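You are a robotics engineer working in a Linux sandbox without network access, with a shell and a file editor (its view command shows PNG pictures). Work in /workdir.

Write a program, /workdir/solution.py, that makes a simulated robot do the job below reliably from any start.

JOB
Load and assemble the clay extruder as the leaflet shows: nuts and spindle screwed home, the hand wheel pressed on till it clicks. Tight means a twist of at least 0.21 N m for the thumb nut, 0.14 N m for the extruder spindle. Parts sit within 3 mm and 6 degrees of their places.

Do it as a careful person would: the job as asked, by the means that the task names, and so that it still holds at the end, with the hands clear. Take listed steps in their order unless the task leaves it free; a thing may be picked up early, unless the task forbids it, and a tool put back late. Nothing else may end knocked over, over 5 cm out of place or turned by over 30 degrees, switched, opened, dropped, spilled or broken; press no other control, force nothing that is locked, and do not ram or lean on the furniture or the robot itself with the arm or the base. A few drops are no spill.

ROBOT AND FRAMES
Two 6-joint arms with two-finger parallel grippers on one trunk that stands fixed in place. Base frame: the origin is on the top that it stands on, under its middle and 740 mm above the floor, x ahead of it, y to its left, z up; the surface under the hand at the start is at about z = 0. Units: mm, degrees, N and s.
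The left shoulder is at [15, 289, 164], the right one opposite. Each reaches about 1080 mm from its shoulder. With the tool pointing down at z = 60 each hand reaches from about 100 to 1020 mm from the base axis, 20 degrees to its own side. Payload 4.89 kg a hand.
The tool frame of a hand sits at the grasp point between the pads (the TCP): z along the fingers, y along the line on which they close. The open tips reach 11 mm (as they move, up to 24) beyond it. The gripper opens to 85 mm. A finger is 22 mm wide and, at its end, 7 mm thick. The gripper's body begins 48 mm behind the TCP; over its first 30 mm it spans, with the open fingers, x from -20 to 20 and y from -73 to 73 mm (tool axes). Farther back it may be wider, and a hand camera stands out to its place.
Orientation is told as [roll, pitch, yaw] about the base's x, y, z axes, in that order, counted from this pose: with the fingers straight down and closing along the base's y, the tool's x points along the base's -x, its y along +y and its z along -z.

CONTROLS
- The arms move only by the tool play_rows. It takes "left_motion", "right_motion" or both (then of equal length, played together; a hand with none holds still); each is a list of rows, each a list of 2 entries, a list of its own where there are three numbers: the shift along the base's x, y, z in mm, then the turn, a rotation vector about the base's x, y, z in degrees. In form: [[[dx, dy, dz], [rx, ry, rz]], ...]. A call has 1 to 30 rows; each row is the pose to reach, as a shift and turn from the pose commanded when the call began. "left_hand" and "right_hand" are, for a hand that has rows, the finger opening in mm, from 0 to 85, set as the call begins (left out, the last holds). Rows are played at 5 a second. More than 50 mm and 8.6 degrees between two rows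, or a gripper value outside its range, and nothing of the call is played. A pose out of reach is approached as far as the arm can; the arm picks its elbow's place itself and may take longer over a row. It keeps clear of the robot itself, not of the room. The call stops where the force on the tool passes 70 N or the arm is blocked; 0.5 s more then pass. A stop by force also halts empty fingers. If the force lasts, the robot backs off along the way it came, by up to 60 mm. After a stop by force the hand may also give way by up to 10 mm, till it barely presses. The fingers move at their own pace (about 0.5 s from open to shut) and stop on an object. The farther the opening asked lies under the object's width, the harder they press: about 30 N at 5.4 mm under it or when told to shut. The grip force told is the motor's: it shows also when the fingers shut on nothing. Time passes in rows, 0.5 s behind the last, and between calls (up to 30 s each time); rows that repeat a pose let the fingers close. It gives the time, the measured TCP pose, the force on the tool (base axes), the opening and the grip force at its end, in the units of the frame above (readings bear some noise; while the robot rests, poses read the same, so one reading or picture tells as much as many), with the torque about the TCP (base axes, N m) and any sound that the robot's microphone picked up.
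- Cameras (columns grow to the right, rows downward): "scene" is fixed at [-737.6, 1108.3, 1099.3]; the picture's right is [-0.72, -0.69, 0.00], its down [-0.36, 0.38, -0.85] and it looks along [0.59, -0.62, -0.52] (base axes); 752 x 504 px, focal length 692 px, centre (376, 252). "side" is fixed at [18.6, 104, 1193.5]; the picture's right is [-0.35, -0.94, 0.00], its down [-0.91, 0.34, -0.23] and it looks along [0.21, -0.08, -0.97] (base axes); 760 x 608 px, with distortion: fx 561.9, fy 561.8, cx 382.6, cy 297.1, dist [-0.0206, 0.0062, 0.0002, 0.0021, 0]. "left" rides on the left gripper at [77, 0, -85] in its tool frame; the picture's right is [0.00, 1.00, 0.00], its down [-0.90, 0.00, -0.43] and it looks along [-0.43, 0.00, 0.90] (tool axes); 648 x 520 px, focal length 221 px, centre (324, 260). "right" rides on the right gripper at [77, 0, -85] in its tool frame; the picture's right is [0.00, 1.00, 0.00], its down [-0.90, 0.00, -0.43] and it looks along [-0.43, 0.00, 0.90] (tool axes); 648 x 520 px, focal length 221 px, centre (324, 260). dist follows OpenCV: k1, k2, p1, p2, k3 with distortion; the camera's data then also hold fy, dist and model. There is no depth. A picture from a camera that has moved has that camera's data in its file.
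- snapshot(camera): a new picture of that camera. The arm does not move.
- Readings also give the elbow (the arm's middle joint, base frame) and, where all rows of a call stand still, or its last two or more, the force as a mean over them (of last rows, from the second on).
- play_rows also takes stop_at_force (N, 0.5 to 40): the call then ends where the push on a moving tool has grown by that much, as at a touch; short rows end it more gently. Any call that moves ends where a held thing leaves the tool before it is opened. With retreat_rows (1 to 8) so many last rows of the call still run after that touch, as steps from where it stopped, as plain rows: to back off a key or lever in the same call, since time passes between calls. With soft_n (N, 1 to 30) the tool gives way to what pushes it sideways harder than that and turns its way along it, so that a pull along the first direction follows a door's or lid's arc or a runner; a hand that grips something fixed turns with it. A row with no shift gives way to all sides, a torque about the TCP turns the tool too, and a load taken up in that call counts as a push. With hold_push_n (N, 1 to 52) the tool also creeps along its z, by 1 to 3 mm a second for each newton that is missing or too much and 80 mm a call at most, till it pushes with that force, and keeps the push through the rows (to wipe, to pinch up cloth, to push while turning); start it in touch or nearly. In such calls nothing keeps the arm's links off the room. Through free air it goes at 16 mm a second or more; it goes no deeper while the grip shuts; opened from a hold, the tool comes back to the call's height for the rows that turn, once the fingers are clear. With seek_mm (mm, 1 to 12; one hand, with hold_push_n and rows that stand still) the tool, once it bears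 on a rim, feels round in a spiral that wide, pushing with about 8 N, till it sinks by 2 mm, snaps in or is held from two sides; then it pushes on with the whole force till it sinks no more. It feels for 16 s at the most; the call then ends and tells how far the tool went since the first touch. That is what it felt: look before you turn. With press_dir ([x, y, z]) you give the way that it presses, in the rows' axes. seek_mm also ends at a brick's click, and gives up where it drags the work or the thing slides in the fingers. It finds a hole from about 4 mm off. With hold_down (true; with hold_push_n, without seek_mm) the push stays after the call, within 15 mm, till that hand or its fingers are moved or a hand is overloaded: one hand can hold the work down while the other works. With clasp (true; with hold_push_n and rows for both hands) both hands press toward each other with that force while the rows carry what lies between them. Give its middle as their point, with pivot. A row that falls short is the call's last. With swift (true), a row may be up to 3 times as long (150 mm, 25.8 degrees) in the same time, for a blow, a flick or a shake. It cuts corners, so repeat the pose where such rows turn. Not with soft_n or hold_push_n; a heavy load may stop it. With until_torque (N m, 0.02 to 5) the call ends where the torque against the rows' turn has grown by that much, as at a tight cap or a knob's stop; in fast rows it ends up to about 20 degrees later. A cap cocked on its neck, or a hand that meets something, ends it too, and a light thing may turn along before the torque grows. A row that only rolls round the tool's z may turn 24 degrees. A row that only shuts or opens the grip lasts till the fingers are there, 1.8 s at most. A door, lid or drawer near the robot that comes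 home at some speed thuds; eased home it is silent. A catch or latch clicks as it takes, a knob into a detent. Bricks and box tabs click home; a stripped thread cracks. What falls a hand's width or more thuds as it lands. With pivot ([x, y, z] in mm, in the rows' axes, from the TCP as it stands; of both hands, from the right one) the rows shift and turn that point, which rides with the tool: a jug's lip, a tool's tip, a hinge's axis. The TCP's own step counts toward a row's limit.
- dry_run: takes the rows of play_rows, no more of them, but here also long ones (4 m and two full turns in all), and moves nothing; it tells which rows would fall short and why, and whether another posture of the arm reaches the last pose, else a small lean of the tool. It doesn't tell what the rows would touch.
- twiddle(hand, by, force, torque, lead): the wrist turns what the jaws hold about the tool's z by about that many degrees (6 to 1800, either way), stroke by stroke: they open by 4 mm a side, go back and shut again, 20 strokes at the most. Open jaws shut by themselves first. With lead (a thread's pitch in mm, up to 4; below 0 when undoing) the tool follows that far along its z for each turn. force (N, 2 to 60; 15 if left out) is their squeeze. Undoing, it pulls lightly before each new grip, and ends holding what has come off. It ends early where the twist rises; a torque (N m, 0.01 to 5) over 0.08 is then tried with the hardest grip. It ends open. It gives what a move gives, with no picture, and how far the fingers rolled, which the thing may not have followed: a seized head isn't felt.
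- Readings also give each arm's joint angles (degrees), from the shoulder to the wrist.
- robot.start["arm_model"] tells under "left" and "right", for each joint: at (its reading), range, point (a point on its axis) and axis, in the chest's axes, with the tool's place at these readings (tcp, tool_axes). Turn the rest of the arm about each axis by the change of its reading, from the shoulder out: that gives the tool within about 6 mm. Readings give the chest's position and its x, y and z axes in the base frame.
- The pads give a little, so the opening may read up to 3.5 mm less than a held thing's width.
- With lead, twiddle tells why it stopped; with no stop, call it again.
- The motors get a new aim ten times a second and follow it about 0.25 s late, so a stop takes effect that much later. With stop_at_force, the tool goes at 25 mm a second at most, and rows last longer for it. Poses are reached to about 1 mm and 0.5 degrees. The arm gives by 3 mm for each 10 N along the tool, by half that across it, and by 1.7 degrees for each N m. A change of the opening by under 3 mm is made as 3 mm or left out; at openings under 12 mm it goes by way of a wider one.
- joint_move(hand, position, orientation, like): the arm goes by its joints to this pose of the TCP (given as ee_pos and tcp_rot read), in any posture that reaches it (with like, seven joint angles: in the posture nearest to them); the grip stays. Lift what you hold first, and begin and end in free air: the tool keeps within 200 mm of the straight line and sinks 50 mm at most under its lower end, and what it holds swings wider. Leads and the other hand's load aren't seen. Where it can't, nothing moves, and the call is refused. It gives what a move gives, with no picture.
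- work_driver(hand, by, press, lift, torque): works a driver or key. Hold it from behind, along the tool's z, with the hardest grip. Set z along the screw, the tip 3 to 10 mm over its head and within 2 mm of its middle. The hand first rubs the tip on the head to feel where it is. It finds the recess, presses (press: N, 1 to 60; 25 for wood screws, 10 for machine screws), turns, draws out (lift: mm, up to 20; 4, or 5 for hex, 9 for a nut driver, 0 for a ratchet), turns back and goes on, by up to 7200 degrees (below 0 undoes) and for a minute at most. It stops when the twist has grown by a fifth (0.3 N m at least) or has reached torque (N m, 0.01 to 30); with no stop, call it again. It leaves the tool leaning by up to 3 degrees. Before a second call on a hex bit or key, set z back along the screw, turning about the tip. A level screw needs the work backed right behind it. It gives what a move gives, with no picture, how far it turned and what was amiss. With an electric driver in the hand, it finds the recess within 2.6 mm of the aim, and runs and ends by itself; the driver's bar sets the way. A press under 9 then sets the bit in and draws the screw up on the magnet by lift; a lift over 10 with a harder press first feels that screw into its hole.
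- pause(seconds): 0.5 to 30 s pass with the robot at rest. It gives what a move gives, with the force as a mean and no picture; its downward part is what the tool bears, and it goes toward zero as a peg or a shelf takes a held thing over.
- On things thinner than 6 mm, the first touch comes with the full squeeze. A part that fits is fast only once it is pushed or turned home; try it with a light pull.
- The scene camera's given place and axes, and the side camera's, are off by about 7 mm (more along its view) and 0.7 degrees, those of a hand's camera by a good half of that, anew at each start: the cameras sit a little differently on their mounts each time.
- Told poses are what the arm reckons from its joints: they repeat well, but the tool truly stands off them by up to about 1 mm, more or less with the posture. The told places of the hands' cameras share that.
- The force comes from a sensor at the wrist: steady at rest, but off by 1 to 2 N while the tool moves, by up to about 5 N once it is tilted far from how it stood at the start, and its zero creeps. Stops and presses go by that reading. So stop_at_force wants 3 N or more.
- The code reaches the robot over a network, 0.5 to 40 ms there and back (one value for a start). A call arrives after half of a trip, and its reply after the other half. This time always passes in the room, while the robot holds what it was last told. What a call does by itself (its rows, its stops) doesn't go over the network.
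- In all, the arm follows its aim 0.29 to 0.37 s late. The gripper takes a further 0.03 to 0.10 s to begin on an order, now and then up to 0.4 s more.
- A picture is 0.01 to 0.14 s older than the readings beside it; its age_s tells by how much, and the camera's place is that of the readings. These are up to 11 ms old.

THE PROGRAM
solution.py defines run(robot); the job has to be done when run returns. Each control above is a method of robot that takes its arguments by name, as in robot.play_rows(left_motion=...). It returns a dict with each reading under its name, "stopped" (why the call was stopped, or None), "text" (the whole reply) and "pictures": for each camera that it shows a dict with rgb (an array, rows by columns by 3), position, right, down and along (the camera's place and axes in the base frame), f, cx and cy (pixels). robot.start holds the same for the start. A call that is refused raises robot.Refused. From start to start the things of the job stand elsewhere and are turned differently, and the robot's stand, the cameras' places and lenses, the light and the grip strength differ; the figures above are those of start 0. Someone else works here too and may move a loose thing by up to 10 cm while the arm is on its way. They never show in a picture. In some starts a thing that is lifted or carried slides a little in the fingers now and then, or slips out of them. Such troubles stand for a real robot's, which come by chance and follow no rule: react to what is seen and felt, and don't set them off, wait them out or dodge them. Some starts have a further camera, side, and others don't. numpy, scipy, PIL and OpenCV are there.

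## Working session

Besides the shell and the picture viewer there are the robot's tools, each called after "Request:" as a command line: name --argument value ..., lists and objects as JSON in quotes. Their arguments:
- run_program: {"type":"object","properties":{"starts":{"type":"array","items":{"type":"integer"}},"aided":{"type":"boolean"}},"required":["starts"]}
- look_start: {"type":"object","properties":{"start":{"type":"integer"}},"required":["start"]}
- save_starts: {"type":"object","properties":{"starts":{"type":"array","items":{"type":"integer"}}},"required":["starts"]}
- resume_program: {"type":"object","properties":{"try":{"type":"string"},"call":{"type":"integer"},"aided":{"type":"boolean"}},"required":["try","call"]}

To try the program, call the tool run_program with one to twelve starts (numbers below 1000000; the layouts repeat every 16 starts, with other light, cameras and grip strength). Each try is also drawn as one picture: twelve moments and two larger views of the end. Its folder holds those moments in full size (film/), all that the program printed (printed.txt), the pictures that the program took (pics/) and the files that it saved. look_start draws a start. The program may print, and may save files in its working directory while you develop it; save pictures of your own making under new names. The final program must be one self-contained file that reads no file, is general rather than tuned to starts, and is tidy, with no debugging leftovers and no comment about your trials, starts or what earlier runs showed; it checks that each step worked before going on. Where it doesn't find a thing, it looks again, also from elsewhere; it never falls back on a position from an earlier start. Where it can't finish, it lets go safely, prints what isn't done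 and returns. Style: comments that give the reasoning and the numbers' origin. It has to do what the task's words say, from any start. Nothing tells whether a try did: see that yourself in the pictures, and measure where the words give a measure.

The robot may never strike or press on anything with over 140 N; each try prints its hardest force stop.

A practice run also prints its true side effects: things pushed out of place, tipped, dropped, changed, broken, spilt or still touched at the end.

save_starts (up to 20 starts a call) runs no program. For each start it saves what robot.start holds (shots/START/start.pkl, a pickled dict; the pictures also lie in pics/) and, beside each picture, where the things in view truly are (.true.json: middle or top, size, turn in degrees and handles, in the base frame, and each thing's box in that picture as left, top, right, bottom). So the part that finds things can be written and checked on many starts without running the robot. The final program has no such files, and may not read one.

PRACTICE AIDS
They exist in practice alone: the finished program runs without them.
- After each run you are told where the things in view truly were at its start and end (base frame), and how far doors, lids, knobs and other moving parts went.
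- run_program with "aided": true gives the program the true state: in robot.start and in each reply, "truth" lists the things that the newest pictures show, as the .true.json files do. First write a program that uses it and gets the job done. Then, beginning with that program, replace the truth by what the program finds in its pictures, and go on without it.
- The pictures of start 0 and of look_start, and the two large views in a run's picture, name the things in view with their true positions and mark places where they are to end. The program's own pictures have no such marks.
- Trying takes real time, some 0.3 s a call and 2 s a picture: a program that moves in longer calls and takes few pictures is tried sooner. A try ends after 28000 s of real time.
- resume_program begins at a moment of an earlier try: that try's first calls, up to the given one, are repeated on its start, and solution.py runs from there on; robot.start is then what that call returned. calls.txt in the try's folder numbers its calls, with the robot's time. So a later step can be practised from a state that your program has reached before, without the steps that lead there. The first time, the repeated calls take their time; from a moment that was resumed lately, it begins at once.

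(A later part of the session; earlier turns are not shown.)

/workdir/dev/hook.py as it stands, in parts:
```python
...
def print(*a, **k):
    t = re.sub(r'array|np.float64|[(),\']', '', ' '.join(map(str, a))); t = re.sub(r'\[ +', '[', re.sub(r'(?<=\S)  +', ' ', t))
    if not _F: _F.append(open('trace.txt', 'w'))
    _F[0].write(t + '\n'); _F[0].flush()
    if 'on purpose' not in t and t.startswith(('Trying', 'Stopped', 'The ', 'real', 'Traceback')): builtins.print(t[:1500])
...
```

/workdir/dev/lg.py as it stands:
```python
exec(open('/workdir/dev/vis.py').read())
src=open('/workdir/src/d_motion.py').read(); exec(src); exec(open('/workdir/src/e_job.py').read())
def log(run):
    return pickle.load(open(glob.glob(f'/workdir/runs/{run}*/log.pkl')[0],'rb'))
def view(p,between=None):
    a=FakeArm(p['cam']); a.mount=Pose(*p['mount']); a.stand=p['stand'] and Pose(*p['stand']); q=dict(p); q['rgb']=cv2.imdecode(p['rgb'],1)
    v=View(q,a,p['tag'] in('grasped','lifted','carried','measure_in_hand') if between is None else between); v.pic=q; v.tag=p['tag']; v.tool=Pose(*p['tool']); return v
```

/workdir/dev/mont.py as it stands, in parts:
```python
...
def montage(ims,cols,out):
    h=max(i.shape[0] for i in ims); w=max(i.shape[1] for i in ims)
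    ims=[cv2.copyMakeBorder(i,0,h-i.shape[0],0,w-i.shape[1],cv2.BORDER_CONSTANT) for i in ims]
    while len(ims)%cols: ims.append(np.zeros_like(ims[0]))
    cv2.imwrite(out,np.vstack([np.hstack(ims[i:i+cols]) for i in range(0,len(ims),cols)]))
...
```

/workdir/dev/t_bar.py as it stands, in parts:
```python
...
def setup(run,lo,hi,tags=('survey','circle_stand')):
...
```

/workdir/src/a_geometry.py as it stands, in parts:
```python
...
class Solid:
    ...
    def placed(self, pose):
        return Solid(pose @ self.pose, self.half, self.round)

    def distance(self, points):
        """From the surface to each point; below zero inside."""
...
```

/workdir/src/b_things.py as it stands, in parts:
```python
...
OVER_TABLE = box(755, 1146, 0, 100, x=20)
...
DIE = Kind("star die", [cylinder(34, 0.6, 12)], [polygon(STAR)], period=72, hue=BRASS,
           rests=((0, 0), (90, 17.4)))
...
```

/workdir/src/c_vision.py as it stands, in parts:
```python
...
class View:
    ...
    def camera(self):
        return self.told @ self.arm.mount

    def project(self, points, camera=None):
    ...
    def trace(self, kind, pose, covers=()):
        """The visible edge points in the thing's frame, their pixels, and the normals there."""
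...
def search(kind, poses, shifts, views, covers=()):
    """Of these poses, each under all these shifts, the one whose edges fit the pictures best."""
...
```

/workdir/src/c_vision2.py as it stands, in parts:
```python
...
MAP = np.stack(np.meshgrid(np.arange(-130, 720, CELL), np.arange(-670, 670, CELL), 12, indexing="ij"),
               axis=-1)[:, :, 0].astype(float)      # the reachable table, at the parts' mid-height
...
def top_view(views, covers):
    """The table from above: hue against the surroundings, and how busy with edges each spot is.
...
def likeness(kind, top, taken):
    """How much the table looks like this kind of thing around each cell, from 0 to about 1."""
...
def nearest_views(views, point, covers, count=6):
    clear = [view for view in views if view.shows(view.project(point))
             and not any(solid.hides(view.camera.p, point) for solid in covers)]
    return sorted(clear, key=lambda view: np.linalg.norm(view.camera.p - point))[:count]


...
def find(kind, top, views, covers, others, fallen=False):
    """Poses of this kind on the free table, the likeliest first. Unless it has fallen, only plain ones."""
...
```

Request:
run_program --starts '[51,52,53,54,55,56,57,58,59,60,61,62]' --aided true

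```text
start 51: the program ran to its end; ended at 2000 s after 1289 calls; force stops 0; side effects: press nut was dropped, not set down; press barrel was dropped, not set down; press die was dropped, not set down; picture: runs/022_start51/film.png
truly, at the start (base frame, mm): star die middle [305.0, 232.0, 6.0], turned 70.0 degrees; extruder barrel middle [31.0, 144.0, 37.0], turned 110.0 degrees; pink clay billet middle [196.0, 208.0, 11.0], turned 90.0 degrees; yellow clay billet middle [326.0, 70.0, 11.0], turned -114.0 degrees; extruder piston middle [95.0, 13.0, 10.0], turned 117.0 degrees; extruder yoke middle [379.0, -112.0, 5.0], turned -145.0 degrees; thumb nut middle [353.0, -414.0, 8.0], turned 16.0 degrees; thumb nut middle [195.0, -111.0, 8.0], turned 73.0 degrees; extruder spindle middle [106.0, -196.0, 11.0], turned -157.0 degrees; hand wheel middle [263.0, -256.0, 10.0], turned -93.0 degrees; leaflet middle [498.0, 286.0, 133.0], turned -96.0 degrees
truly, at the end (base frame, mm): star die middle [215.0, 15.0, 69.0], turned 49.0 degrees; extruder barrel middle [215.0, 16.0, 103.0], turned -131.0 degrees; pink clay billet middle [215.0, 15.0, 86.0], turned 71.0 degrees; yellow clay billet middle [214.0, 15.0, 108.0], turned -128.0 degrees; extruder piston middle [214.0, 16.0, 129.0], turned 28.0 degrees; extruder yoke middle [216.0, 14.0, 145.0], turned -90.0 degrees; thumb nut middle [215.0, 65.0, 158.0], turned 166.0 degrees; thumb nut middle [215.0, -35.0, 158.0], turned 176.0 degrees; extruder spindle middle [216.0, 14.0, 175.0], turned -128.0 degrees; hand wheel middle [216.0, 14.0, 209.0], turned -45.0 degrees; leaflet middle [498.0, 286.0, 133.0], turned -96.0 degrees; blue clay billet middle [235.0, 340.0, 11.0], turned -90.0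 degrees; spindle rest middle [195.0, -320.0, 12.0], turned -90.0 degrees
Trying again: the barrel isnt where it was seen.
The extruder is loaded and assembled.
real 1541

start 52: the program ran to its end; ended at 2336 s after 1518 calls; force stops 0; side effects: press yoke was dropped, not set down; press barrel was dropped, not set down; press nut was dropped, not set down; picture: runs/022_start52/film.png
truly, at the start (base frame, mm): star die middle [320.0, 134.0, 6.0], turned 170.0 degrees; extruder barrel middle [191.0, -7.0, 37.0], turned 114.0 degrees; pink clay billet middle [141.0, 293.0, 11.0], turned -123.0 degrees; yellow clay billet middle [421.0, -45.0, 11.0], turned -122.0 degrees; extruder piston middle [482.0, -163.0, 10.0], turned 79.0 degrees; extruder yoke middle [367.0, -250.0, 5.0], turned 145.0 degrees; thumb nut middle [440.0, -108.0, 8.0], turned -136.0 degrees; thumb nut middle [243.0, -104.0, 8.0], turned -49.0 degrees; extruder spindle middle [175.0, -185.0, 11.0], turned -179.0 degrees; hand wheel middle [214.0, -484.0, 10.0], turned -1.0 degrees; leaflet middle [582.0, 166.0, 133.0], turned -83.0 degrees; blue clay billet middle [335.0, 240.0, 11.0], turned -90.0 degrees; spindle rest middle [295.0, -420.0, 12.0], turned -90.0 degrees
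truly, at the end (base frame, mm): star die middle [315.0, -86.0, 69.0], turned 157.0 degrees; extruder barrel middle [315.0, -86.0, 103.0], turned -16.0 degrees; pink clay billet middle [315.0, -86.0, 86.0], turned -149.0 degrees; yellow clay billet middle [315.0, -86.0, 108.0], turned -148.0 degrees; extruder piston middle [314.0, -86.0, 129.0], turned 114.0 degrees; extruder yoke middle [314.0, -85.0, 145.0], turned -90.0 degrees; thumb nut middle [315.0, -35.0, 158.0], turned -158.0 degrees; thumb nut middle [315.0, -135.0, 158.0], turned -11.0 degrees; extruder spindle middle [314.0, -85.0, 175.0], turned -154.0 degrees; hand wheel middle [314.0, -85.0, 209.0], turned -56.0 degrees; spindle rest middle [305.0, -411.0, 12.0], turned -87.0 degrees; blue clay billet middle [335.0, 240.0, 11.0], turned -90.0 degrees; leaflet middle [582.0, 166.0, 133.0], turned -83.0 degrees
Trying again: the fingers didnt get the star die.
The extruder is loaded and assembled.
real 2027

start 53: the program ran to its end; ended at 2227 s after 1535 calls; force stops 0; side effects: none; picture: runs/022_start53/film.png
truly, at the start (base frame, mm): star die middle [94.0, -61.0, 6.0], turned 50.0 degrees; extruder barrel middle [289.0, 207.0, 37.0], turned -134.0 degrees; pink clay billet middle [368.0, -2.0, 11.0], turned 40.0 degrees; yellow clay billet middle [149.0, 218.0, 11.0], turned 93.0 degrees; extruder piston middle [130.0, 53.0, 10.0], turned -71.0 degrees; extruder yoke middle [461.0, -206.0, 5.0], turned 178.0 degrees; thumb nut middle [234.0, -101.0, 8.0], turned -159.0 degrees; thumb nut middle [439.0, 64.0, 8.0], turned 9.0 degrees; extruder spindle middle [303.0, -126.0, 11.0], turned -127.0 degrees; hand wheel middle [143.0, -167.0, 10.0], turned -142.0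 degrees; leaflet middle [510.0, 418.0, 133.0], turned -92.0 degrees; spindle rest middle [245.0, -270.0, 12.0], turned -90.0 degrees
truly, at the end (base frame, mm): star die middle [265.0, 64.0, 69.0], turned 158.0 degrees; extruder barrel middle [265.0, 64.0, 103.0], turned 31.0 degrees; pink clay billet middle [264.0, 64.0, 86.0], turned 72.0 degrees; yellow clay billet middle [265.0, 63.0, 108.0], turned 88.0 degrees; extruder piston middle [264.0, 64.0, 129.0], turned 178.0 degrees; extruder yoke middle [265.0, 65.0, 145.0], turned -90.0 degrees; thumb nut middle [265.0, 15.0, 158.0], turned 178.0 degrees; thumb nut middle [265.0, 115.0, 158.0], turned -90.0 degrees; extruder spindle middle [265.0, 65.0, 175.0], turned -139.0 degrees; hand wheel middle [265.0, 65.0, 209.0], turned -155.0 degrees; leaflet middle [510.0, 418.0, 133.0], turned -92.0 degrees; blue clay billet middle [285.0, 390.0, 11.0], turned -90.0 degrees; spindle rest middle [245.0, -270.0, 12.0], turned -90.0 degrees; ribbon die middle [185.0, 285.0, 6.0], turned -90.0 degrees
Trying again: the right hand was stopped on its way: stopped in row 4 right hand: the held thing left the tool; the commanded pose is now the measured one.
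The extruder is loaded and assembled.
real 1814

start 54: the program ran to its end; ended at 1886 s after 1168 calls; force stops 0; side effects: press barrel was dropped, not set down; press nut was dropped, not set down; press nut was dropped, not set down; press die was dropped, not set down; picture: runs/022_start54/film.png
truly, at the start (base frame, mm): star die middle [398.0, 174.0, 6.0], turned -119.0 degrees; extruder barrel middle [307.0, 300.0, 37.0], turned 75.0 degrees; pink clay billet middle [106.0, 111.0, 11.0], turned -105.0 degrees; yellow clay billet middle [389.0, 268.0, 11.0], turned 170.0 degrees; extruder piston middle [242.0, 221.0, 10.0], turned -45.0 degrees; extruder yoke middle [352.0, -136.0, 5.0], turned 156.0 degrees; thumb nut middle [226.0, 146.0, 8.0], turned -19.0 degrees; thumb nut middle [161.0, 45.0, 8.0], turned 142.0 degrees; extruder spindle middle [211.0, -150.0, 11.0], turned -162.0 degrees; hand wheel middle [484.0, -38.0, 10.0], turned -175.0 degrees; leaflet middle [596.0, 356.0, 133.0], turned -97.0 degrees; blue clay billet middle [335.0, 440.0, 11.0], turned -90.0 degrees
truly, at the end (base frame, mm): star die middle [315.0, 115.0, 69.0], turned 33.0 degrees; extruder barrel middle [315.0, 115.0, 103.0], turned 15.0 degrees; pink clay billet middle [315.0, 115.0, 86.0], turned -91.0 degrees; yellow clay billet middle [315.0, 114.0, 108.0], turned 81.0 degrees; extruder piston middle [315.0, 115.0, 129.0], turned -169.0 degrees; extruder yoke middle [316.0, 116.0, 145.0], turned -90.0 degrees; thumb nut middle [315.0, 65.0, 158.0], turned -74.0 degrees; thumb nut middle [315.0, 165.0, 158.0], turned 90.0 degrees; extruder spindle middle [316.0, 116.0, 175.0], turned -115.0 degrees; hand wheel middle [316.0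, 116.0, 209.0], turned -150.0 degrees; leaflet middle [596.0, 357.0, 133.0], turned -97.0 degrees; blue clay billet middle [335.0, 440.0, 11.0], turned -90.0 degrees; ribbon die middle [233.0, 342.0, 6.0], turned -93.0 degrees; spindle rest middle [295.0, -220.0, 12.0], turned -90.0 degrees
The extruder is loaded and assembled.
real 1539

start 55: the program ran to its end; ended at 2256 s after 1631 calls; force stops 0; side effects: press die was dropped, not set down; press barrel was dropped, not set down; press yoke was dropped, not set down; picture: runs/022_start55/film.png
truly, at the start (base frame, mm): star die middle [129.0, 34.0, 6.0], turned -66.0 degrees; extruder barrel middle [349.0, 209.0, 37.0], turned -77.0 degrees; pink clay billet middle [165.0, 200.0, 11.0], turned -73.0 degrees; yellow clay billet middle [382.0, -140.0, 11.0], turned -164.0 degrees; extruder piston middle [559.0, -205.0, 10.0], turned -46.0 degrees; extruder yoke middle [493.0, -56.0, 5.0], turned -13.0 degrees; thumb nut middle [207.0, 84.0, 8.0], turned 55.0 degrees; thumb nut middle [209.0, -3.0, 8.0], turned -146.0 degrees; extruder spindle middle [188.0, -234.0, 11.0], turned -117.0 degrees; hand wheel middle [208.0, -80.0, 10.0], turned 8.0 degrees; leaflet middle [593.0, 276.0, 133.0], turned -86.0 degrees; spindle rest middle [295.0, -320.0, 12.0], turned -90.0 degrees
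truly, at the end (base frame, mm): star die middle [315.0, 15.0, 69.0], turned 12.0 degrees; extruder barrel middle [315.0, 15.0, 103.0], turned -125.0 degrees; pink clay billet middle [316.0, 15.0, 86.0], turned -94.0 degrees; yellow clay billet middle [317.0, 15.0, 108.0], turned -144.0 degrees; extruder piston middle [315.0, 16.0, 129.0], turned -7.0 degrees; extruder yoke middle [382.0, -71.0, 5.0], turned 66.0 degrees; thumb nut middle [207.0, 84.0, 8.0], turned 55.0 degrees; thumb nut middle [207.0, -6.0, 8.0], turned -142.0 degrees; extruder spindle middle [188.0, -234.0, 11.0], turned -117.0 degrees; hand wheel middle [208.0, -80.0, 10.0], turned 8.0 degrees; blue clay billet middle [335.0, 340.0, 11.0], turned -90.0 degrees; leaflet middle [593.0, 276.0, 133.0], turned -86.0 degrees; spindle rest middle [295.0, -320.0, 12.0], turned -90.0 degrees; ribbon die middle [235.0, 235.0, 6.0], turned -90.0 degrees
Trying again: no hand can take the yoke where it is.
Trying again: no hand can take the yoke where it is.
Trying again: no hand can take the yoke where it is.
Trying again: no hand can take the yoke where it is.
Trying again: no hand can take the yoke where it is.
Trying again: no hand can take the yoke where it is.
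Trying again: no hand can take the yoke where it is.
Trying again: no hand can take the yoke where it is.
Trying again: no hand can take the yoke where it is.
Stopped: the yoke doesnt go home. Not done: yoke thumb nut thumb nut spindle hand wheel.
real 2189

start 56: the program ran to its end; ended at 1883 s after 1183 calls; force stops 0; side effects: none; picture: runs/022_start56/film.png
truly, at the start (base frame, mm): star die middle [116.0, 228.0, 6.0], turned 55.0 degrees; extruder barrel middle [395.0, 171.0, 37.0], turned 107.0 degrees; pink clay billet middle [379.0, 82.0, 11.0], turned -138.0 degrees; yellow clay billet middle [132.0, 3.0, 11.0], turned 95.0 degrees; extruder piston middle [277.0, -141.0, 10.0], turned 171.0 degrees; extruder yoke middle [404.0, -181.0, 5.0], turned -105.0 degrees; thumb nut middle [172.0, 125.0, 8.0], turned 86.0 degrees; thumb nut middle [291.0, -237.0, 8.0], turned 66.0 degrees; extruder spindle middle [196.0, -134.0, 11.0], turned 177.0 degrees; hand wheel middle [402.0, -59.0, 10.0], turned -106.0 degrees; leaflet middle [563.0, 283.0, 133.0], turned -90.0 degrees; blue clay billet middle [285.0, 340.0, 11.0], turned -90.0 degrees
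truly, at the end (base frame, mm): star die middle [265.0, 15.0, 69.0], turned -51.0 degrees; extruder barrel middle [265.0, 15.0, 103.0], turned 61.0 degrees; pink clay billet middle [265.0, 15.0, 86.0], turned -117.0 degrees; yellow clay billet middle [265.0, 15.0, 108.0], turned 100.0 degrees; extruder piston middle [265.0, 15.0, 129.0], turned -158.0 degrees; extruder yoke middle [264.0, 14.0, 145.0], turned -90.0 degrees; thumb nut middle [265.0, -35.0, 158.0], turned 70.0 degrees; thumb nut middle [265.0, 65.0, 158.0], turned -146.0 degrees; extruder spindle middle [264.0, 14.0, 175.0], turned -113.0 degrees; hand wheel middle [265.0, 14.0, 209.0], turned -89.0 degrees; leaflet middle [563.0, 283.0, 133.0], turned -90.0 degrees; blue clay billet middle [285.0, 340.0, 11.0], turned -90.0 degrees; spindle rest middle [245.0, -320.0, 12.0], turned -90.0 degrees; ribbon die middle [185.0, 235.0, 6.0], turned -90.0 degrees
The extruder is loaded and assembled.
real 1505

start 57: the program ran to its end; ended at 1659 s after 945 calls; force stops 0; side effects: none; picture: runs/022_start57/film.png
truly, at the start (base frame, mm): star die middle [431.0, 27.0, 6.0], turned 40.0 degrees; extruder barrel middle [429.0, 126.0, 37.0], turned 69.0 degrees; pink clay billet middle [148.0, 124.0, 11.0], turned 52.0 degrees; yellow clay billet middle [414.0, 384.0, 11.0], turned 37.0 degrees; extruder piston middle [220.0, 90.0, 10.0], turned -114.0 degrees; extruder yoke middle [158.0, 16.0, 5.0], turned 98.0 degrees; thumb nut middle [116.0, -117.0, 8.0], turned 139.0 degrees; thumb nut middle [406.0, -76.0, 8.0], turned -35.0 degrees; extruder spindle middle [384.0, -274.0, 11.0], turned -27.0 degrees; hand wheel middle [328.0, -37.0, 10.0], turned -149.0 degrees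; leaflet middle [566.0, 404.0, 133.0], turned -94.0 degrees; spindle rest middle [295.0, -220.0, 12.0], turned -90.0 degrees
truly, at the end (base frame, mm): star die middle [315.0, 115.0, 69.0], turned 58.0 degrees; extruder barrel middle [315.0, 115.0, 103.0], turned 9.0 degrees; pink clay billet middle [314.0, 116.0, 86.0], turned 62.0 degrees; yellow clay billet middle [315.0, 117.0, 108.0], turned -86.0 degrees; extruder piston middle [315.0, 115.0, 129.0], turned -79.0 degrees; extruder yoke middle [316.0, 115.0, 145.0], turned -90.0 degrees; thumb nut middle [315.0, 165.0, 158.0], turned 74.0 degrees; thumb nut middle [315.0, 65.0, 158.0], turned -70.0 degrees; extruder spindle middle [316.0, 115.0, 175.0], turned -120.0 degrees; hand wheel middle [316.0, 115.0, 209.0], turned -149.0 degrees; leaflet middle [566.0, 404.0, 133.0], turned -94.0 degrees; blue clay billet middle [335.0, 440.0, 11.0], turned -90.0 degrees; ribbon die middle [235.0, 335.0, 6.0], turned -90.0 degrees; spindle rest middle [295.0, -220.0, 12.0], turned -90.0 degrees
The extruder is loaded and assembled.
real 1320

start 58: the program ran to its end; ended at 1940 s after 1173 calls; force stops 0; side effects: none; picture: runs/022_start58/film.png
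truly, at the start (base frame, mm): star die middle [184.0, -117.0, 6.0], turned 108.0 degrees; extruder barrel middle [158.0, 351.0, 37.0], turned -40.0 degrees; pink clay billet middle [319.0, 156.0, 11.0], turned -138.0 degrees; yellow clay billet middle [389.0, 222.0, 11.0], turned 163.0 degrees; extruder piston middle [249.0, -184.0, 10.0], turned -61.0 degrees; extruder yoke middle [366.0, -285.0, 5.0], turned -77.0 degrees; thumb nut middle [290.0, -258.0, 8.0], turned -18.0 degrees; thumb nut middle [253.0, -67.0, 8.0], turned -118.0 degrees; extruder spindle middle [503.0, -171.0, 11.0], turned -150.0 degrees; hand wheel middle [356.0, -139.0, 10.0], turned 31.0 degrees; leaflet middle [555.0, 217.0, 133.0], turned -95.0 degrees; spindle rest middle [295.0, -320.0, 12.0], turned -90.0 degrees
truly, at the end (base frame, mm): star die middle [315.0, 15.0, 69.0], turned 66.0 degrees; extruder barrel middle [315.0, 16.0, 103.0], turned -116.0 degrees; pink clay billet middle [316.0, 17.0, 86.0], turned -149.0 degrees; yellow clay billet middle [315.0, 16.0, 108.0], turned 134.0 degrees; extruder piston middle [315.0, 15.0, 129.0], turned -3.0 degrees; extruder yoke middle [316.0, 16.0, 145.0], turned 90.0 degrees; thumb nut middle [315.0, 65.0, 158.0], turned 72.0 degrees; thumb nut middle [315.0, -35.0, 158.0], turned -148.0 degrees; extruder spindle middle [316.0, 16.0, 175.0], turned -112.0 degrees; hand wheel middle [316.0, 16.0, 209.0], turned -59.0 degrees; blue clay billet middle [335.0, 340.0, 11.0], turned -90.0 degrees; spindle rest middle [295.0, -320.0, 12.0], turned -90.0 degrees; leaflet middle [555.0, 217.0, 133.0], turned -95.0 degrees; ribbon die middle [235.0, 235.0, 6.0], turned -90.0 degrees
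The extruder is loaded and assembled.
real 1600

start 59: the program ran to its end; ended at 1280 s after 940 calls; force stops 0; side effects: none; picture: runs/022_start59/film.png
truly, at the start (base frame, mm): star die middle [178.0, 396.0, 6.0], turned -25.0 degrees; extruder barrel middle [-7.0, 156.0, 37.0], turned -9.0 degrees; pink clay billet middle [70.0, 104.0, 11.0], turned -120.0 degrees; yellow clay billet middle [250.0, 214.0, 11.0], turned -41.0 degrees; extruder piston middle [181.0, 144.0, 10.0], turned -172.0 degrees; extruder yoke middle [408.0, -40.0, 5.0], turned -7.0 degrees; thumb nut middle [401.0, -339.0, 8.0], turned -78.0 degrees; thumb nut middle [245.0, -412.0, 8.0], turned -102.0 degrees; extruder spindle middle [241.0, -210.0, 11.0], turned -39.0 degrees; hand wheel middle [190.0, -116.0, 10.0], turned -86.0 degrees; leaflet middle [472.0, 243.0, 133.0], turned -87.0 degrees
truly, at the end (base frame, mm): star die middle [210.0, 382.0, 6.0], turned -28.0 degrees; extruder barrel middle [-7.0, 156.0, 37.0], turned -9.0 degrees; pink clay billet middle [70.0, 104.0, 11.0], turned -120.0 degrees; yellow clay billet middle [460.0, -159.0, 11.0], turned 118.0 degrees; extruder piston middle [181.0, 144.0, 10.0], turned -172.0 degrees; extruder yoke middle [408.0, -40.0, 5.0], turned -7.0 degrees; thumb nut middle [401.0, -339.0, 8.0], turned -78.0 degrees; thumb nut middle [245.0, -412.0, 8.0], turned -102.0 degrees; extruder spindle middle [241.0, -210.0, 11.0], turned -39.0 degrees; hand wheel middle [190.0, -116.0, 10.0], turned -86.0 degrees; leaflet middle [472.0, 243.0, 133.0], turned -87.0 degrees; blue clay billet middle [285.0, 340.0, 11.0], turned -90.0 degrees; spindle rest middle [245.0, -320.0, 12.0], turned -90.0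 degrees; ribbon die middle [185.0, 235.0, 6.0], turned -90.0 degrees
Trying again: the star die doesnt find its way in.
Trying again: the star die doesnt find its way in.
Trying again: the star die doesnt find its way in.
Trying again: the fingers didnt get the star die.
Trying again: the star die doesnt find its way in.
Stopped: the star die doesnt go home. Not done: star die barrel pink billet yellow billet piston yoke thumb nut thumb nut spindle hand wheel.
real 1386

start 60: the program ran to its end; ended at 1981 s after 1213 calls; force stops 0; side effects: none; picture: runs/022_start60/film.png
truly, at the start (base frame, mm): star die middle [412.0, 265.0, 6.0], turned 113.0 degrees; extruder barrel middle [308.0, 321.0, 37.0], turned 55.0 degrees; pink clay billet middle [226.0, 130.0, 11.0], turned 180.0 degrees; yellow clay billet middle [450.0, 103.0, 11.0], turned -83.0 degrees; extruder piston middle [317.0, -308.0, 10.0], turned 21.0 degrees; extruder yoke middle [287.0, -27.0, 5.0], turned -162.0 degrees; thumb nut middle [449.0, -80.0, 8.0], turned 169.0 degrees; thumb nut middle [271.0, -137.0, 8.0], turned -109.0 degrees; extruder spindle middle [224.0, -298.0, 11.0], turned 163.0 degrees; hand wheel middle [203.0, 58.0, 10.0], turned 51.0 degrees; leaflet middle [582.0, 413.0, 133.0], turned -86.0 degrees; blue clay billet middle [335.0, 440.0, 11.0], turned -90.0 degrees
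truly, at the end (base frame, mm): star die middle [316.0, 115.0, 69.0], turned 55.0 degrees; extruder barrel middle [315.0, 115.0, 103.0], turned -20.0 degrees; pink clay billet middle [316.0, 115.0, 86.0], turned 97.0 degrees; yellow clay billet middle [315.0, 116.0, 108.0], turned -103.0 degrees; extruder piston middle [315.0, 115.0, 129.0], turned 148.0 degrees; extruder yoke middle [314.0, 116.0, 145.0], turned -90.0 degrees; thumb nut middle [315.0, 65.0, 158.0], turned 166.0 degrees; thumb nut middle [315.0, 165.0, 158.0], turned 163.0 degrees; extruder spindle middle [314.0, 116.0, 175.0], turned -12.0 degrees; hand wheel middle [314.0, 116.0, 209.0], turned 137.0 degrees; leaflet middle [582.0, 413.0, 133.0], turned -86.0 degrees; blue clay billet middle [335.0, 440.0, 11.0], turned -90.0 degrees; ribbon die middle [235.0, 335.0, 6.0], turned -90.0 degrees; spindle rest middle [295.0, -221.0, 12.0], turned -89.0 degrees
Trying again: the thumb nut isnt where it was seen.
The extruder is loaded and assembled.
real 1731

start 61: the program ran to its end; ended at 1167 s after 891 calls; force stops 0; side effects: press clay yellow on the floor; picture: runs/022_start61/film.png
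truly, at the start (base frame, mm): star die middle [187.0, 70.0, 6.0], turned 53.0 degrees; extruder barrel middle [385.0, 148.0, 37.0], turned 134.0 degrees; pink clay billet middle [168.0, 234.0, 11.0], turned 9.0 degrees; yellow clay billet middle [274.0, 171.0, 11.0], turned -94.0 degrees; extruder piston middle [145.0, -85.0, 10.0], turned 74.0 degrees; extruder yoke middle [283.0, -207.0, 5.0], turned -88.0 degrees; thumb nut middle [431.0, -256.0, 8.0], turned 3.0 degrees; thumb nut middle [186.0, -7.0, 8.0], turned 121.0 degrees; extruder spindle middle [528.0, -156.0, 11.0], turned 40.0 degrees; hand wheel middle [54.0, -173.0, 10.0], turned 89.0 degrees; leaflet middle [542.0, 204.0, 133.0], turned -91.0 degrees; blue clay billet middle [335.0, 340.0, 11.0], turned -90.0 degrees; spindle rest middle [295.0, -320.0, 12.0], turned -90.0 degrees
truly, at the end (base frame, mm): star die middle [315.0, 15.0, 69.0], turned 39.0 degrees; extruder barrel middle [315.0, 14.0, 103.0], turned 125.0 degrees; pink clay billet middle [315.0, 13.0, 86.0], turned 155.0 degrees; yellow clay billet middle [-904.0, 270.0, -729.0], turned -70.0 degrees; extruder piston middle [145.0, -85.0, 10.0], turned 74.0 degrees; extruder yoke middle [283.0, -207.0, 5.0], turned -88.0 degrees; thumb nut middle [431.0, -256.0, 8.0], turned 3.0 degrees; thumb nut middle [186.0, -7.0, 8.0], turned 121.0 degrees; extruder spindle middle [528.0, -156.0, 11.0], turned 40.0 degrees; hand wheel middle [54.0, -173.0, 10.0], turned 89.0 degrees; blue clay billet middle [313.0, 338.0, 11.0], turned -97.0 degrees; spindle rest middle [295.0, -320.0, 12.0], turned -90.0 degrees; leaflet middle [542.0, 204.0, 133.0], turned -91.0 degrees; ribbon die middle [235.0, 235.0, 6.0], turned -90.0 degrees
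Trying again: the pink billet isnt where it was seen.
Stopped: the yellow billet is not to be seen. Not done: yellow billet piston yoke thumb nut thumb nut spindle hand wheel.
real 1484

start 62: the program ran to its end; ended at 1958 s after 1325 calls; force stops 0; side effects: none; picture: runs/022_start62/film.png
truly, at the start (base frame, mm): star die middle [202.0, 62.0, 6.0], turned 168.0 degrees; extruder barrel middle [379.0, 68.0, 37.0], turned -103.0 degrees; pink clay billet middle [281.0, 349.0, 11.0], turned -64.0 degrees; yellow clay billet middle [134.0, 197.0, 11.0], turned -178.0 degrees; extruder piston middle [397.0, -298.0, 10.0], turned -105.0 degrees; extruder yoke middle [489.0, -36.0, 5.0], turned -130.0 degrees; thumb nut middle [353.0, -185.0, 8.0], turned -16.0 degrees; thumb nut middle [323.0, -250.0, 8.0], turned -39.0 degrees; extruder spindle middle [269.0, -168.0, 11.0], turned 16.0 degrees; hand wheel middle [185.0, -44.0, 10.0], turned 113.0 degrees; leaflet middle [608.0, 278.0, 133.0], turned -95.0 degrees; blue clay billet middle [335.0, 290.0, 11.0], turned -90.0 degrees; ribbon die middle [235.0, 185.0, 6.0], turned -90.0 degrees
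truly, at the end (base frame, mm): star die middle [315.0, -35.0, 69.0], turned 156.0 degrees; extruder barrel middle [314.0, -35.0, 103.0], turned -162.0 degrees; pink clay billet middle [315.0, -36.0, 86.0], turned -110.0 degrees; yellow clay billet middle [315.0, -36.0, 108.0], turned -170.0 degrees; extruder piston middle [315.0, -35.0, 129.0], turned -56.0 degrees; extruder yoke middle [314.0, -35.0, 145.0], turned 90.0 degrees; thumb nut middle [315.0, -85.0, 158.0], turned 45.0 degrees; thumb nut middle [315.0, 15.0, 158.0], turned 10.0 degrees; extruder spindle middle [314.0, -35.0, 175.0], turned -137.0 degrees; hand wheel middle [314.0, -35.0, 209.0], turned 105.0 degrees; spindle rest middle [295.0, -370.0, 12.0], turned -90.0 degrees; leaflet middle [608.0, 278.0, 133.0], turned -95.0 degrees; blue clay billet middle [335.0, 290.0, 11.0], turned -90.0 degrees; ribbon die middle [235.0, 185.0, 6.0], turned -90.0 degrees
Trying again: the spindle doesnt find its way in.
The extruder is loaded and assembled.
real 1618
```

```bash
cd /workdir; cat > dev/exam.py <<'EOF'
import sys,re,glob,numpy as np
ok=0
for f in sorted(glob.glob(f'/workdir/runs/{sys.argv[1]}*/trace.txt')):
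    s=f.split('start')[1].split('/')[0]; nd=0
    for l in open(f):
        nd+='DROP' in l
        if ' examined ' in l:
            m=re.search(r'-> \[(.*?)\] (\d+) true \[(.*?)\] (\d+)',l)
            if m:
                e=np.array(m[1].split(),float)-np.array(m[3].split(),float); t1,t2=int(m[2]),int(m[4])
                dt=abs(t1-t2) if l[7:11] in('thum','hand','yoke','spin') else min(abs(t1-t2),abs(180-t1-t2))
                if np.abs(e).max()<2.2 and dt<5: ok+=1; continue
            print(s,l.strip()[:150])
    print(s,'drops',nd,end='; ')
print('good',ok)
EOF
python dev/exam.py 022; sed -n 1,200p runs/022_start59/trace.txt | cut -c1-170 | head -60
```

```text
51 drops 4; 52 drops 7; 53 1463 r hand w examined [-69.4 -254.9 0. ] -> [-69. -254.8 9.8] 6 true [-68.4 -254.1 10. ] 0
53 drops 5; 54 drops 7; 55 drops 5; 56 880 l thumb examined [56.4 -42.9 0. ] -> [55.1 -43.4 9.5] 14 true [56.3 -43. 9. ] 9
56 drops 4; 57 drops 4; 58 drops 5; 59 214 l star d examined [-16.5 198.5 0. ] -> [-15. 198.5 12.8] 9 true [-55.5 367.1 6. ] 0
59 398 r star d examined [197.2 -175.5 0. ] -> [194.3 -175.2 12.8] 10 true [-55.6 367.5 6. ] 0
59 572 r star d examined [197.9 -173.7 0. ] -> [195.6 -174.5 12.7] 10 true [-55.6 367.5 6. ] 0
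59 746 r star d examined [194.1 -174.4 0. ] -> [192.8 -175.7 12.9] 10 true [-55.6 367.5 6. ] 0
59 831 r star d examined [131.9 -146.3 0. ] -> [129.4 -146.6 12.6] 9 true [-55.6 367.5 6. ] 0
59 drops 1; 60 drops 5; 61 697 r yellow examined [114.1 -268. 0. ] -> None true [-1218.8 255.1 -729. ] 0
61 710 r yellow examined [-130.9 -17.7 0. ] -> None true [-1218.8 255.1 -729. ] 0
61 710 r yellow examined [346.1 -5.5 0. ] -> None true [-1218.8 255.1 -729. ] 0
61 723 r yellow examined [0. 0. 136.] -> None true [-1218.8 255.1 -729. ] 0
61 793 r yellow examined [110.4 -269.6 0. ] -> None true [-1218.8 255.1 -729. ] 0
61 806 r yellow examined [-131.5 -21.6 0. ] -> None true [-1218.8 255.1 -729. ] 0
61 810 l yellow examined [-249.9 305.2 0. ] -> None true [-1218.2 255.4 -729. ] 0
61 874 r yellow examined [119.2 -272.7 0. ] -> None true [-1218.8 255.1 -729. ] 0
61 887 r yellow examined [-132.5 -21.9 0. ] -> None true [-1218.8 255.1 -729. ] 0
61 drops 3; 62 drops 4; good 65
 132 l star d located 0.8 [0.1 -0.2 0. ]
 138 l star d grasped [186. 396.4 28.2] lean 35 op 35.1 34.4 err [1.1 1. 0.7] tilt 0 0
 140 l star d lifted lean 35 op 35.1 34.7 err [0.6 0.6 0.6] tilt 0 0
 145 DROP star die from [-54.8 379.7 87.9]
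Trying again: dropped on purpose.
 145 l star d trouble
 145 l star d inspected None [-55.5 380.1 56. ] 0
 214 l star d examined [-16.5 198.5 0. ] -> [-15. 198.5 12.8] 9 true [-55.5 367.1 6. ] 0
 222 l star d located 0.41 [0.3 -0. 0. ]
 228 l star d grasped [251.2 213.2 35.3] lean 0 op 33.2 20.0 err [99.3 142.2 6.8] tilt 0 8
 230 l star d lifted lean 0 op 33.2 20.1 err [99.2 142.1 66.3] tilt 0 7
 239 l star d carried lean 8 op 33.2 19.1 err [320.3 437.9 -32.6] tilt 0 1
 254 r star d located 0.4 [1.8 1.5 0. ]
 260 r star d grasped [362.2 -137.8 27.1] lean 0 op 32.7 19.1 err [-181.4 510.9 1.8] tilt 0 0
 262 r star d lifted lean 0 op 32.7 19.8 err [-182. 511. 62.2] tilt 0 0
 271 r star d carried lean 0 op 32.7 19.7 err [-331. -169.1 75.9] tilt 0 0
 273 r star d felt [-0.4 0.4 1.6] F [-0.9 0.5 1.0] True
   stop 274 it sank and bears again or is held from two sides; the commanded pose is now the measured one
 274 r star d sought [-2.7 3.9 0.5] F [0.7 -1.4 1.6] [[-2.5 3.2 -0.8]]
 285 r quality 0.49
 285 r star d inspected [-0.7 1.2 6.6 -0.8 1.2 35.9] [-55.6 367.5 6. ] 0
 292 r star d located 0.42 [-0.2 -0.2 0. ]
 298 r star d grasped [265.2 15. 97.5] lean 0 op 33.2 17.5 err [357.4 98. 68.9] tilt 0 1
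 300 r star d lifted lean 0 op 33.2 17.2 err [357. 98.2 129.4] tilt 0 1
 309 r star d carried lean 1 op 33.2 17.8 err [-262.9 263.5 72.6] tilt 0 0
 311 r star d felt [-0.3 0.4 6.6] F [-0.1 0.0 0.9] True
   stop 312 it sank and bears again or is held from two sides; the commanded pose is now the measured one
 312 r star d sought [0.3 2.9 6.5] F [0.4 -0.5 1.3] [[0.5 2.6 -0.1]]
   stop 313 it sank and bears again or is held from two sides; the commanded pose is now the measured one
 313 r star d sought [1.9 -0. 6.5] F [-1.8 1.1 0.8] [[1.9 -2.9 0.2]]
 324 r star d carried lean 0 op 32.7 21.0 err [48.4 594.4 15.6] tilt 0 0
Trying again: the star die doesnt find its way in.
 328 r star d trouble
 328 r star d inspected None [-55.6 367.5 6. ] 0
 398 r star d examined [197.2 -175.5 0. ] -> [194.3 -175.2 12.8] 10 true [-55.6 367.5 6. ] 0
 398 STOCK star die False [[194.3 -175.1 13.1] 10] true {-56 367 6: 0}
 406 r star d located 0.46 [-0.5 -0.3 0. ]
 412 r star d grasped [459. -160.8 34.7] lean 0 op 32.7 17.4 err [68.3 593.3 6.4] tilt 0 5
 414 r star d lifted lean 0 op 32.7 17.9 err [68.3 593. 67.1] tilt 0 5
 421 r star d carried lean 5 op 32.4 17.6 err [49.4 594.4 20.7] tilt 0 0
 431 r star d located 0.41 [2.8 0.3 0. ]
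 437 r star d grasped [463.1 -159.9 27.9] lean 0 op 33.2 17.3 err [164.9 574.6 -4.9] tilt 0 0
 439 r star d lifted lean 0 op 33.2 17.0 err [164.6 574. 56.2] tilt 0 1
 448 r star d carried lean 0 op 33.2 17.4 err [-261.3 264.1 76.4] tilt 0 0
 450 r star d felt [0. 0.4 0. ] F [0.0 0.9 0.6] True
 461 r quality 0.45
 461 r star d inspected [-0.3 -1.5 6.7 -2. -0.6 65.8] [-55.6 367.5 6. ] 0
 468 r star d located 0.33 [0.8 -0.7 0. ]
 474 r star d grasped [266.4 12.6 98.2] lean 0 op 32.7 19.2 err [-359.7 -100.2 71.3] tilt 0 2
 476 r star d lifted lean 0 op 32.7 19.4 err [-359.6 -100.7 130.5] tilt 0 2
 484 r star d carried lean 2 op 32.7 19.7 err [-260.9 261.7 87.3] tilt 0 0
 486 r star d felt [-0.1 -0.2 6.7] F [-0.3 0.9 0.8] True
   stop 487 it sank and bears again or is held from two sides; the commanded pose is now the measured one
 487 r star d sought [-3.3 1. 6.6] F [0.5 -0.6 1.3] [[-3.2 1.2 0.2]]
 488 r star d sought [-2.9 -2.4 5.7] F [4.7 1.6 8.9] [[0.4 -3.4 -0.7]]
 499 r star d carried lean 2 op 32.7 19.3 err [49. 594.3 12.9] tilt 0 0
Trying again: the star die doesnt find its way in.
 503 r star d trouble
 503 r star d inspected None [-55.6 367.5 6. ] 0
 572 r star d examined [197.9 -173.7 0. ] -> [195.6 -174.5 12.7] 10 true [-55.6 367.5 6. ] 0
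```

```bash
cd /workdir; cat > dev/t_dbg.py <<'EOF'
exec(open('/workdir/dev/t_bar.py').read().split("if __name__")[0])
V,T,cov=setup('022_start59',145,205); st=V[-1].arm.stand; c=np.array([*T['star die']['centre'][:2],12.]); print(len(V),c)
top=top_view(V,cov); top[OVER_TABLE.placed(st).distance(MAP)>0]=0; lk=likeness(DIE,top,cov); d=np.linalg.norm(MAP-c,axis=-1); print(lk[d<15].max(),np.median(top[d<12],axis=0))
print([p.p for p in find(DIE,top,V,cov,[],True)]); near=nearest_views(V,c,cov); print(len(near),[(v.camera.p.round(),v.project(c).round()) for v in near])
ims=[]
for v in nearest_views(V,c,[]):
    u=np.clip(v.project(c).astype(int),40,(608,480)); ims.append(up(bgr(v.pic)[u[1]-40:u[1]+40,u[0]-40:u[0]+40],3))
L=[p for p in log('022_start55') if p['tag']=='examine'][-3:]
for p in L: ims.append(cv2.resize(bgr(view(p).pic)[:330,160:490],(240,240)))
montage(ims,5,'tmp/a.png')
EOF
python dev/t_dbg.py; grep -n "yoke" runs/022_start55/trace.txt | cut -c1-150 | head -12
```

```text
12 [210. 382.  12.]
0.33653224 [ 0.13 -0.17  0.08]
[array([248.97, 213.38,   0.  ]), array([210.6 , 381.73,   0.  ]), array([ 248.35, -413.22,    0.  ]), array([ 400.52, -343.85,    0.  ]), array([ 257.99, -313.21,   17.4 ]), array([ 232.77, -314.15,   17.4 ]), array([414.85, -41.41,   0.  ])]
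6 [(array([314., 336., 408.]), array([382., 102.])), (array([292., 241., 408.]), array([313.,  21.])), (array([359., 247., 407.]), array([363., 258.])), (array([421., 289., 407.]), array([306., 278.])), (array([235., 126., 407.]), array([458., 209.])), (array([414., 157., 407.]), array([526.,  89.]))]
76: 964 r yoke located 0.85 [0.2 0.2 0. ]
77: 970 r yoke grasped [492.3 -55.2 25.4] lean 0 op 30.0 34.1 err [-0.7 -0. -0. ] tilt 0 0
78: 972 r yoke lifted lean 0 op 30.0 34.4 err [-0.5 0.1 0.6] tilt 0 0
79: 979 DROP yoke from [51.1 -20.3 193.4]
81: 979 r yoke trouble
83: 988 r yoke inspected None [67.8 -86.2 5. ] 0
84:1058 r yoke examined [66.8 -86.5 0. ] -> [67.1 -86.5 5. ] 0 true [67.8 -86.2 5. ] 0
85:Trying again: no hand can take the yoke where it is.
86:1058 r yoke trouble
87:1058 r yoke inspected None [67.8 -86.2 5. ] 0
88:1128 r yoke examined [66.9 -86.3 0. ] -> [67.2 -86.4 4.9] 0 true [67.8 -86.2 5. ] 0
89:Trying again: no hand can take the yoke where it is.
```

View /workdir/tmp/a.png

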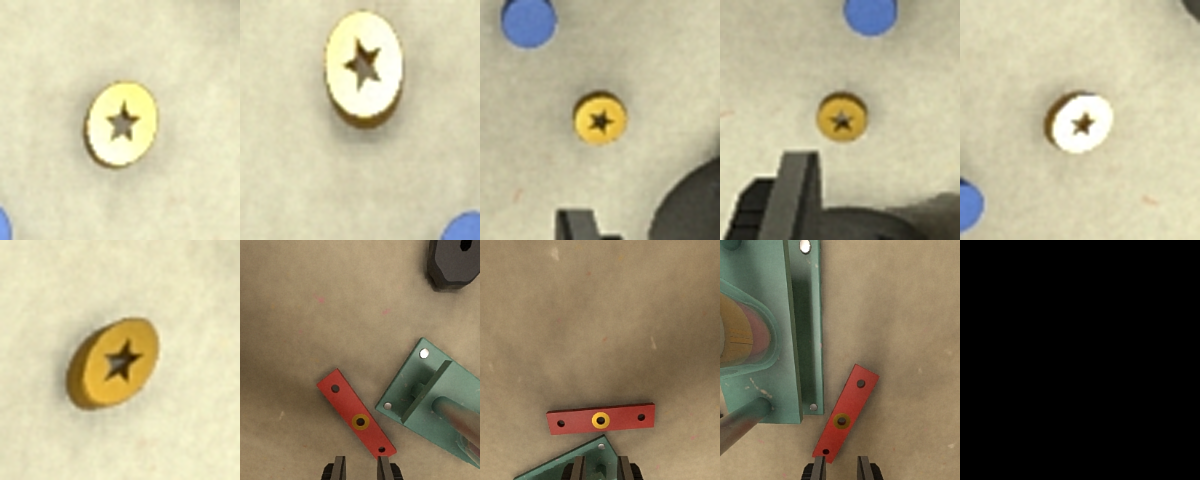

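```bash
cd /workdir; for k in "52 didnt.get" "62 doesnt.find" "60 isnt.where" "61 isnt.where" "51 isnt.where"; do set -- $k; echo "== $1"; grep -m1 -B7 -A4 "$2" runs/022_start$1/trace.txt | grep -v "trouble\|lifted\|on purpose" | cut -c1-150; done
```

```text
== 52
 123 l star d located 0.79 [0.1 0.1 0. ]
Trying again: the fingers didnt get the star die.
 131 l star d inspected None [5.6 219.4 6. ] 0
 200 l star d examined [-69. 156.8 0. ] -> [-69.3 156.6 5.9] 1 true [-68.4 157.4 6. ] 0
 207 l star d located 0.8 [0.3 -0.1 0. ]
== 62
1091 r spindl grasped [455.5 -159.7 29.6] lean 35 op 25.5 19.3 err [-0.1 0.1 0.3] tilt 80 80
1102 r spindl carried lean 45 op 25.5 19.5 err [-0.1 0.4 4.3] tilt 4 0
1104 r spindl felt [0.1 -0. 4. ] F [1.2 -0.6 1.5] True
1109 r spindl sought [-0.4 5.3 0.1] F [-0.9 -1.4 7.1] [[-0.6 5.7 -3.5]]
1114 r spindl sought [-1.8 -0.3 -8.3] F [1.9 -4.1 7.9] [[-3.0 -4.1 -8.3]]
1125 r spindl carried lean 35 op 25.1 18.0 err [-7.4 -0. -3.3] tilt 79 80
Trying again: the spindle doesnt find its way in.
1129 r spindl inspected None [138.3 -125.8 25. ] 79
1199 r spindl examined [152.9 -120.3 0. ] -> [138.5 -127.2 11.6] 79 true [138.3 -125.8 11. ] 80
1206 r spindl located 0.43 [-0.5 0.4 0. ]
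== 60
 610 r thumb inspected None [-1. -49.6 158. ] 0
 680 r thumb examined [-30.7 -239.7 0. ] -> [-31. -239.3 7.9] 179 true [-32. -238.6 8. ] 180
 696 r thumb located 0.68 [0.1 -0.2 0. ]
 702 r thumb grasped [293.4 -119.8 27.1] lean 48 op 28.1 23.7 err [0.8 0.5 0.7] tilt 180 179
 712 r thumb carried lean 41 op 28.1 23.5 err [0.5 -0. -0. ] tilt 91 91
 724 r thumb located 0.19 [5.8 -4. 0. ]
Trying again: the thumb nut isnt where it was seen.
 724 r thumb inspected None [-1. -49.6 158. ] 0
 794 r thumb examined [81.9 -179.5 0. ] -> [80. -181. 14.1] 90 true [79. -180.6 14. ] 90
 801 r thumb located 0.48 [-0.4 -0.2 0. ]
== 61
 343 DROP pink billet from [-128.7 213.5 56.8]
 343 l pink b inspected None [-128.2 213.4 68. ] 0
 416 l pink b examined [-133.1 231.9 0. ] -> [-133. 231.2 17. ] 88 true [-132.2 232.4 17. ] 90
 428 l pink b located 0.3 [0.7 0.3 0. ]
Trying again: the pink billet isnt where it was seen.
 428 l pink b inspected None [-132.2 232.4 17. ] 90
 499 l pink b examined [-133. 231.9 0. ] -> [-132.8 231.3 16.4] 89 true [-132.2 232.4 17. ] 90
 511 l pink b located 0.4 [-0.5 1.1 0. ]
== 51
 219 l star d grasped [302.6 229.4 27.8] lean 0 op 34.7 19.2 err [-0.5 0.1 -0.3] tilt 0 1
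 230 l star d carried lean 1 op 34.7 19.8 err [0.2 1.1 -0.8] tilt 1 0
 232 l star d felt [-0.4 -0.7 0.8] F [-0.7 -1.0 0.6] True
 243 l quality 0.86
 243 l star d inspected [0.4 -0.2 0. -0.3 -0.2 40.3] [0.7 -0.7 69. ] 0
 250 l barrel located 0.07 [7.4 -0.9 0. ]
Trying again: the barrel isnt where it was seen.
 250 l barrel inspected None [-126.3 98.3 37. ] 0
 320 l barrel examined [-115.6 92.8 0. ] -> [-115.4 92.8 37.5] 0 true [-115.3 92.3 37. ] 0
 328 l barrel located 0.68 [0.2 0.1 0. ]
```

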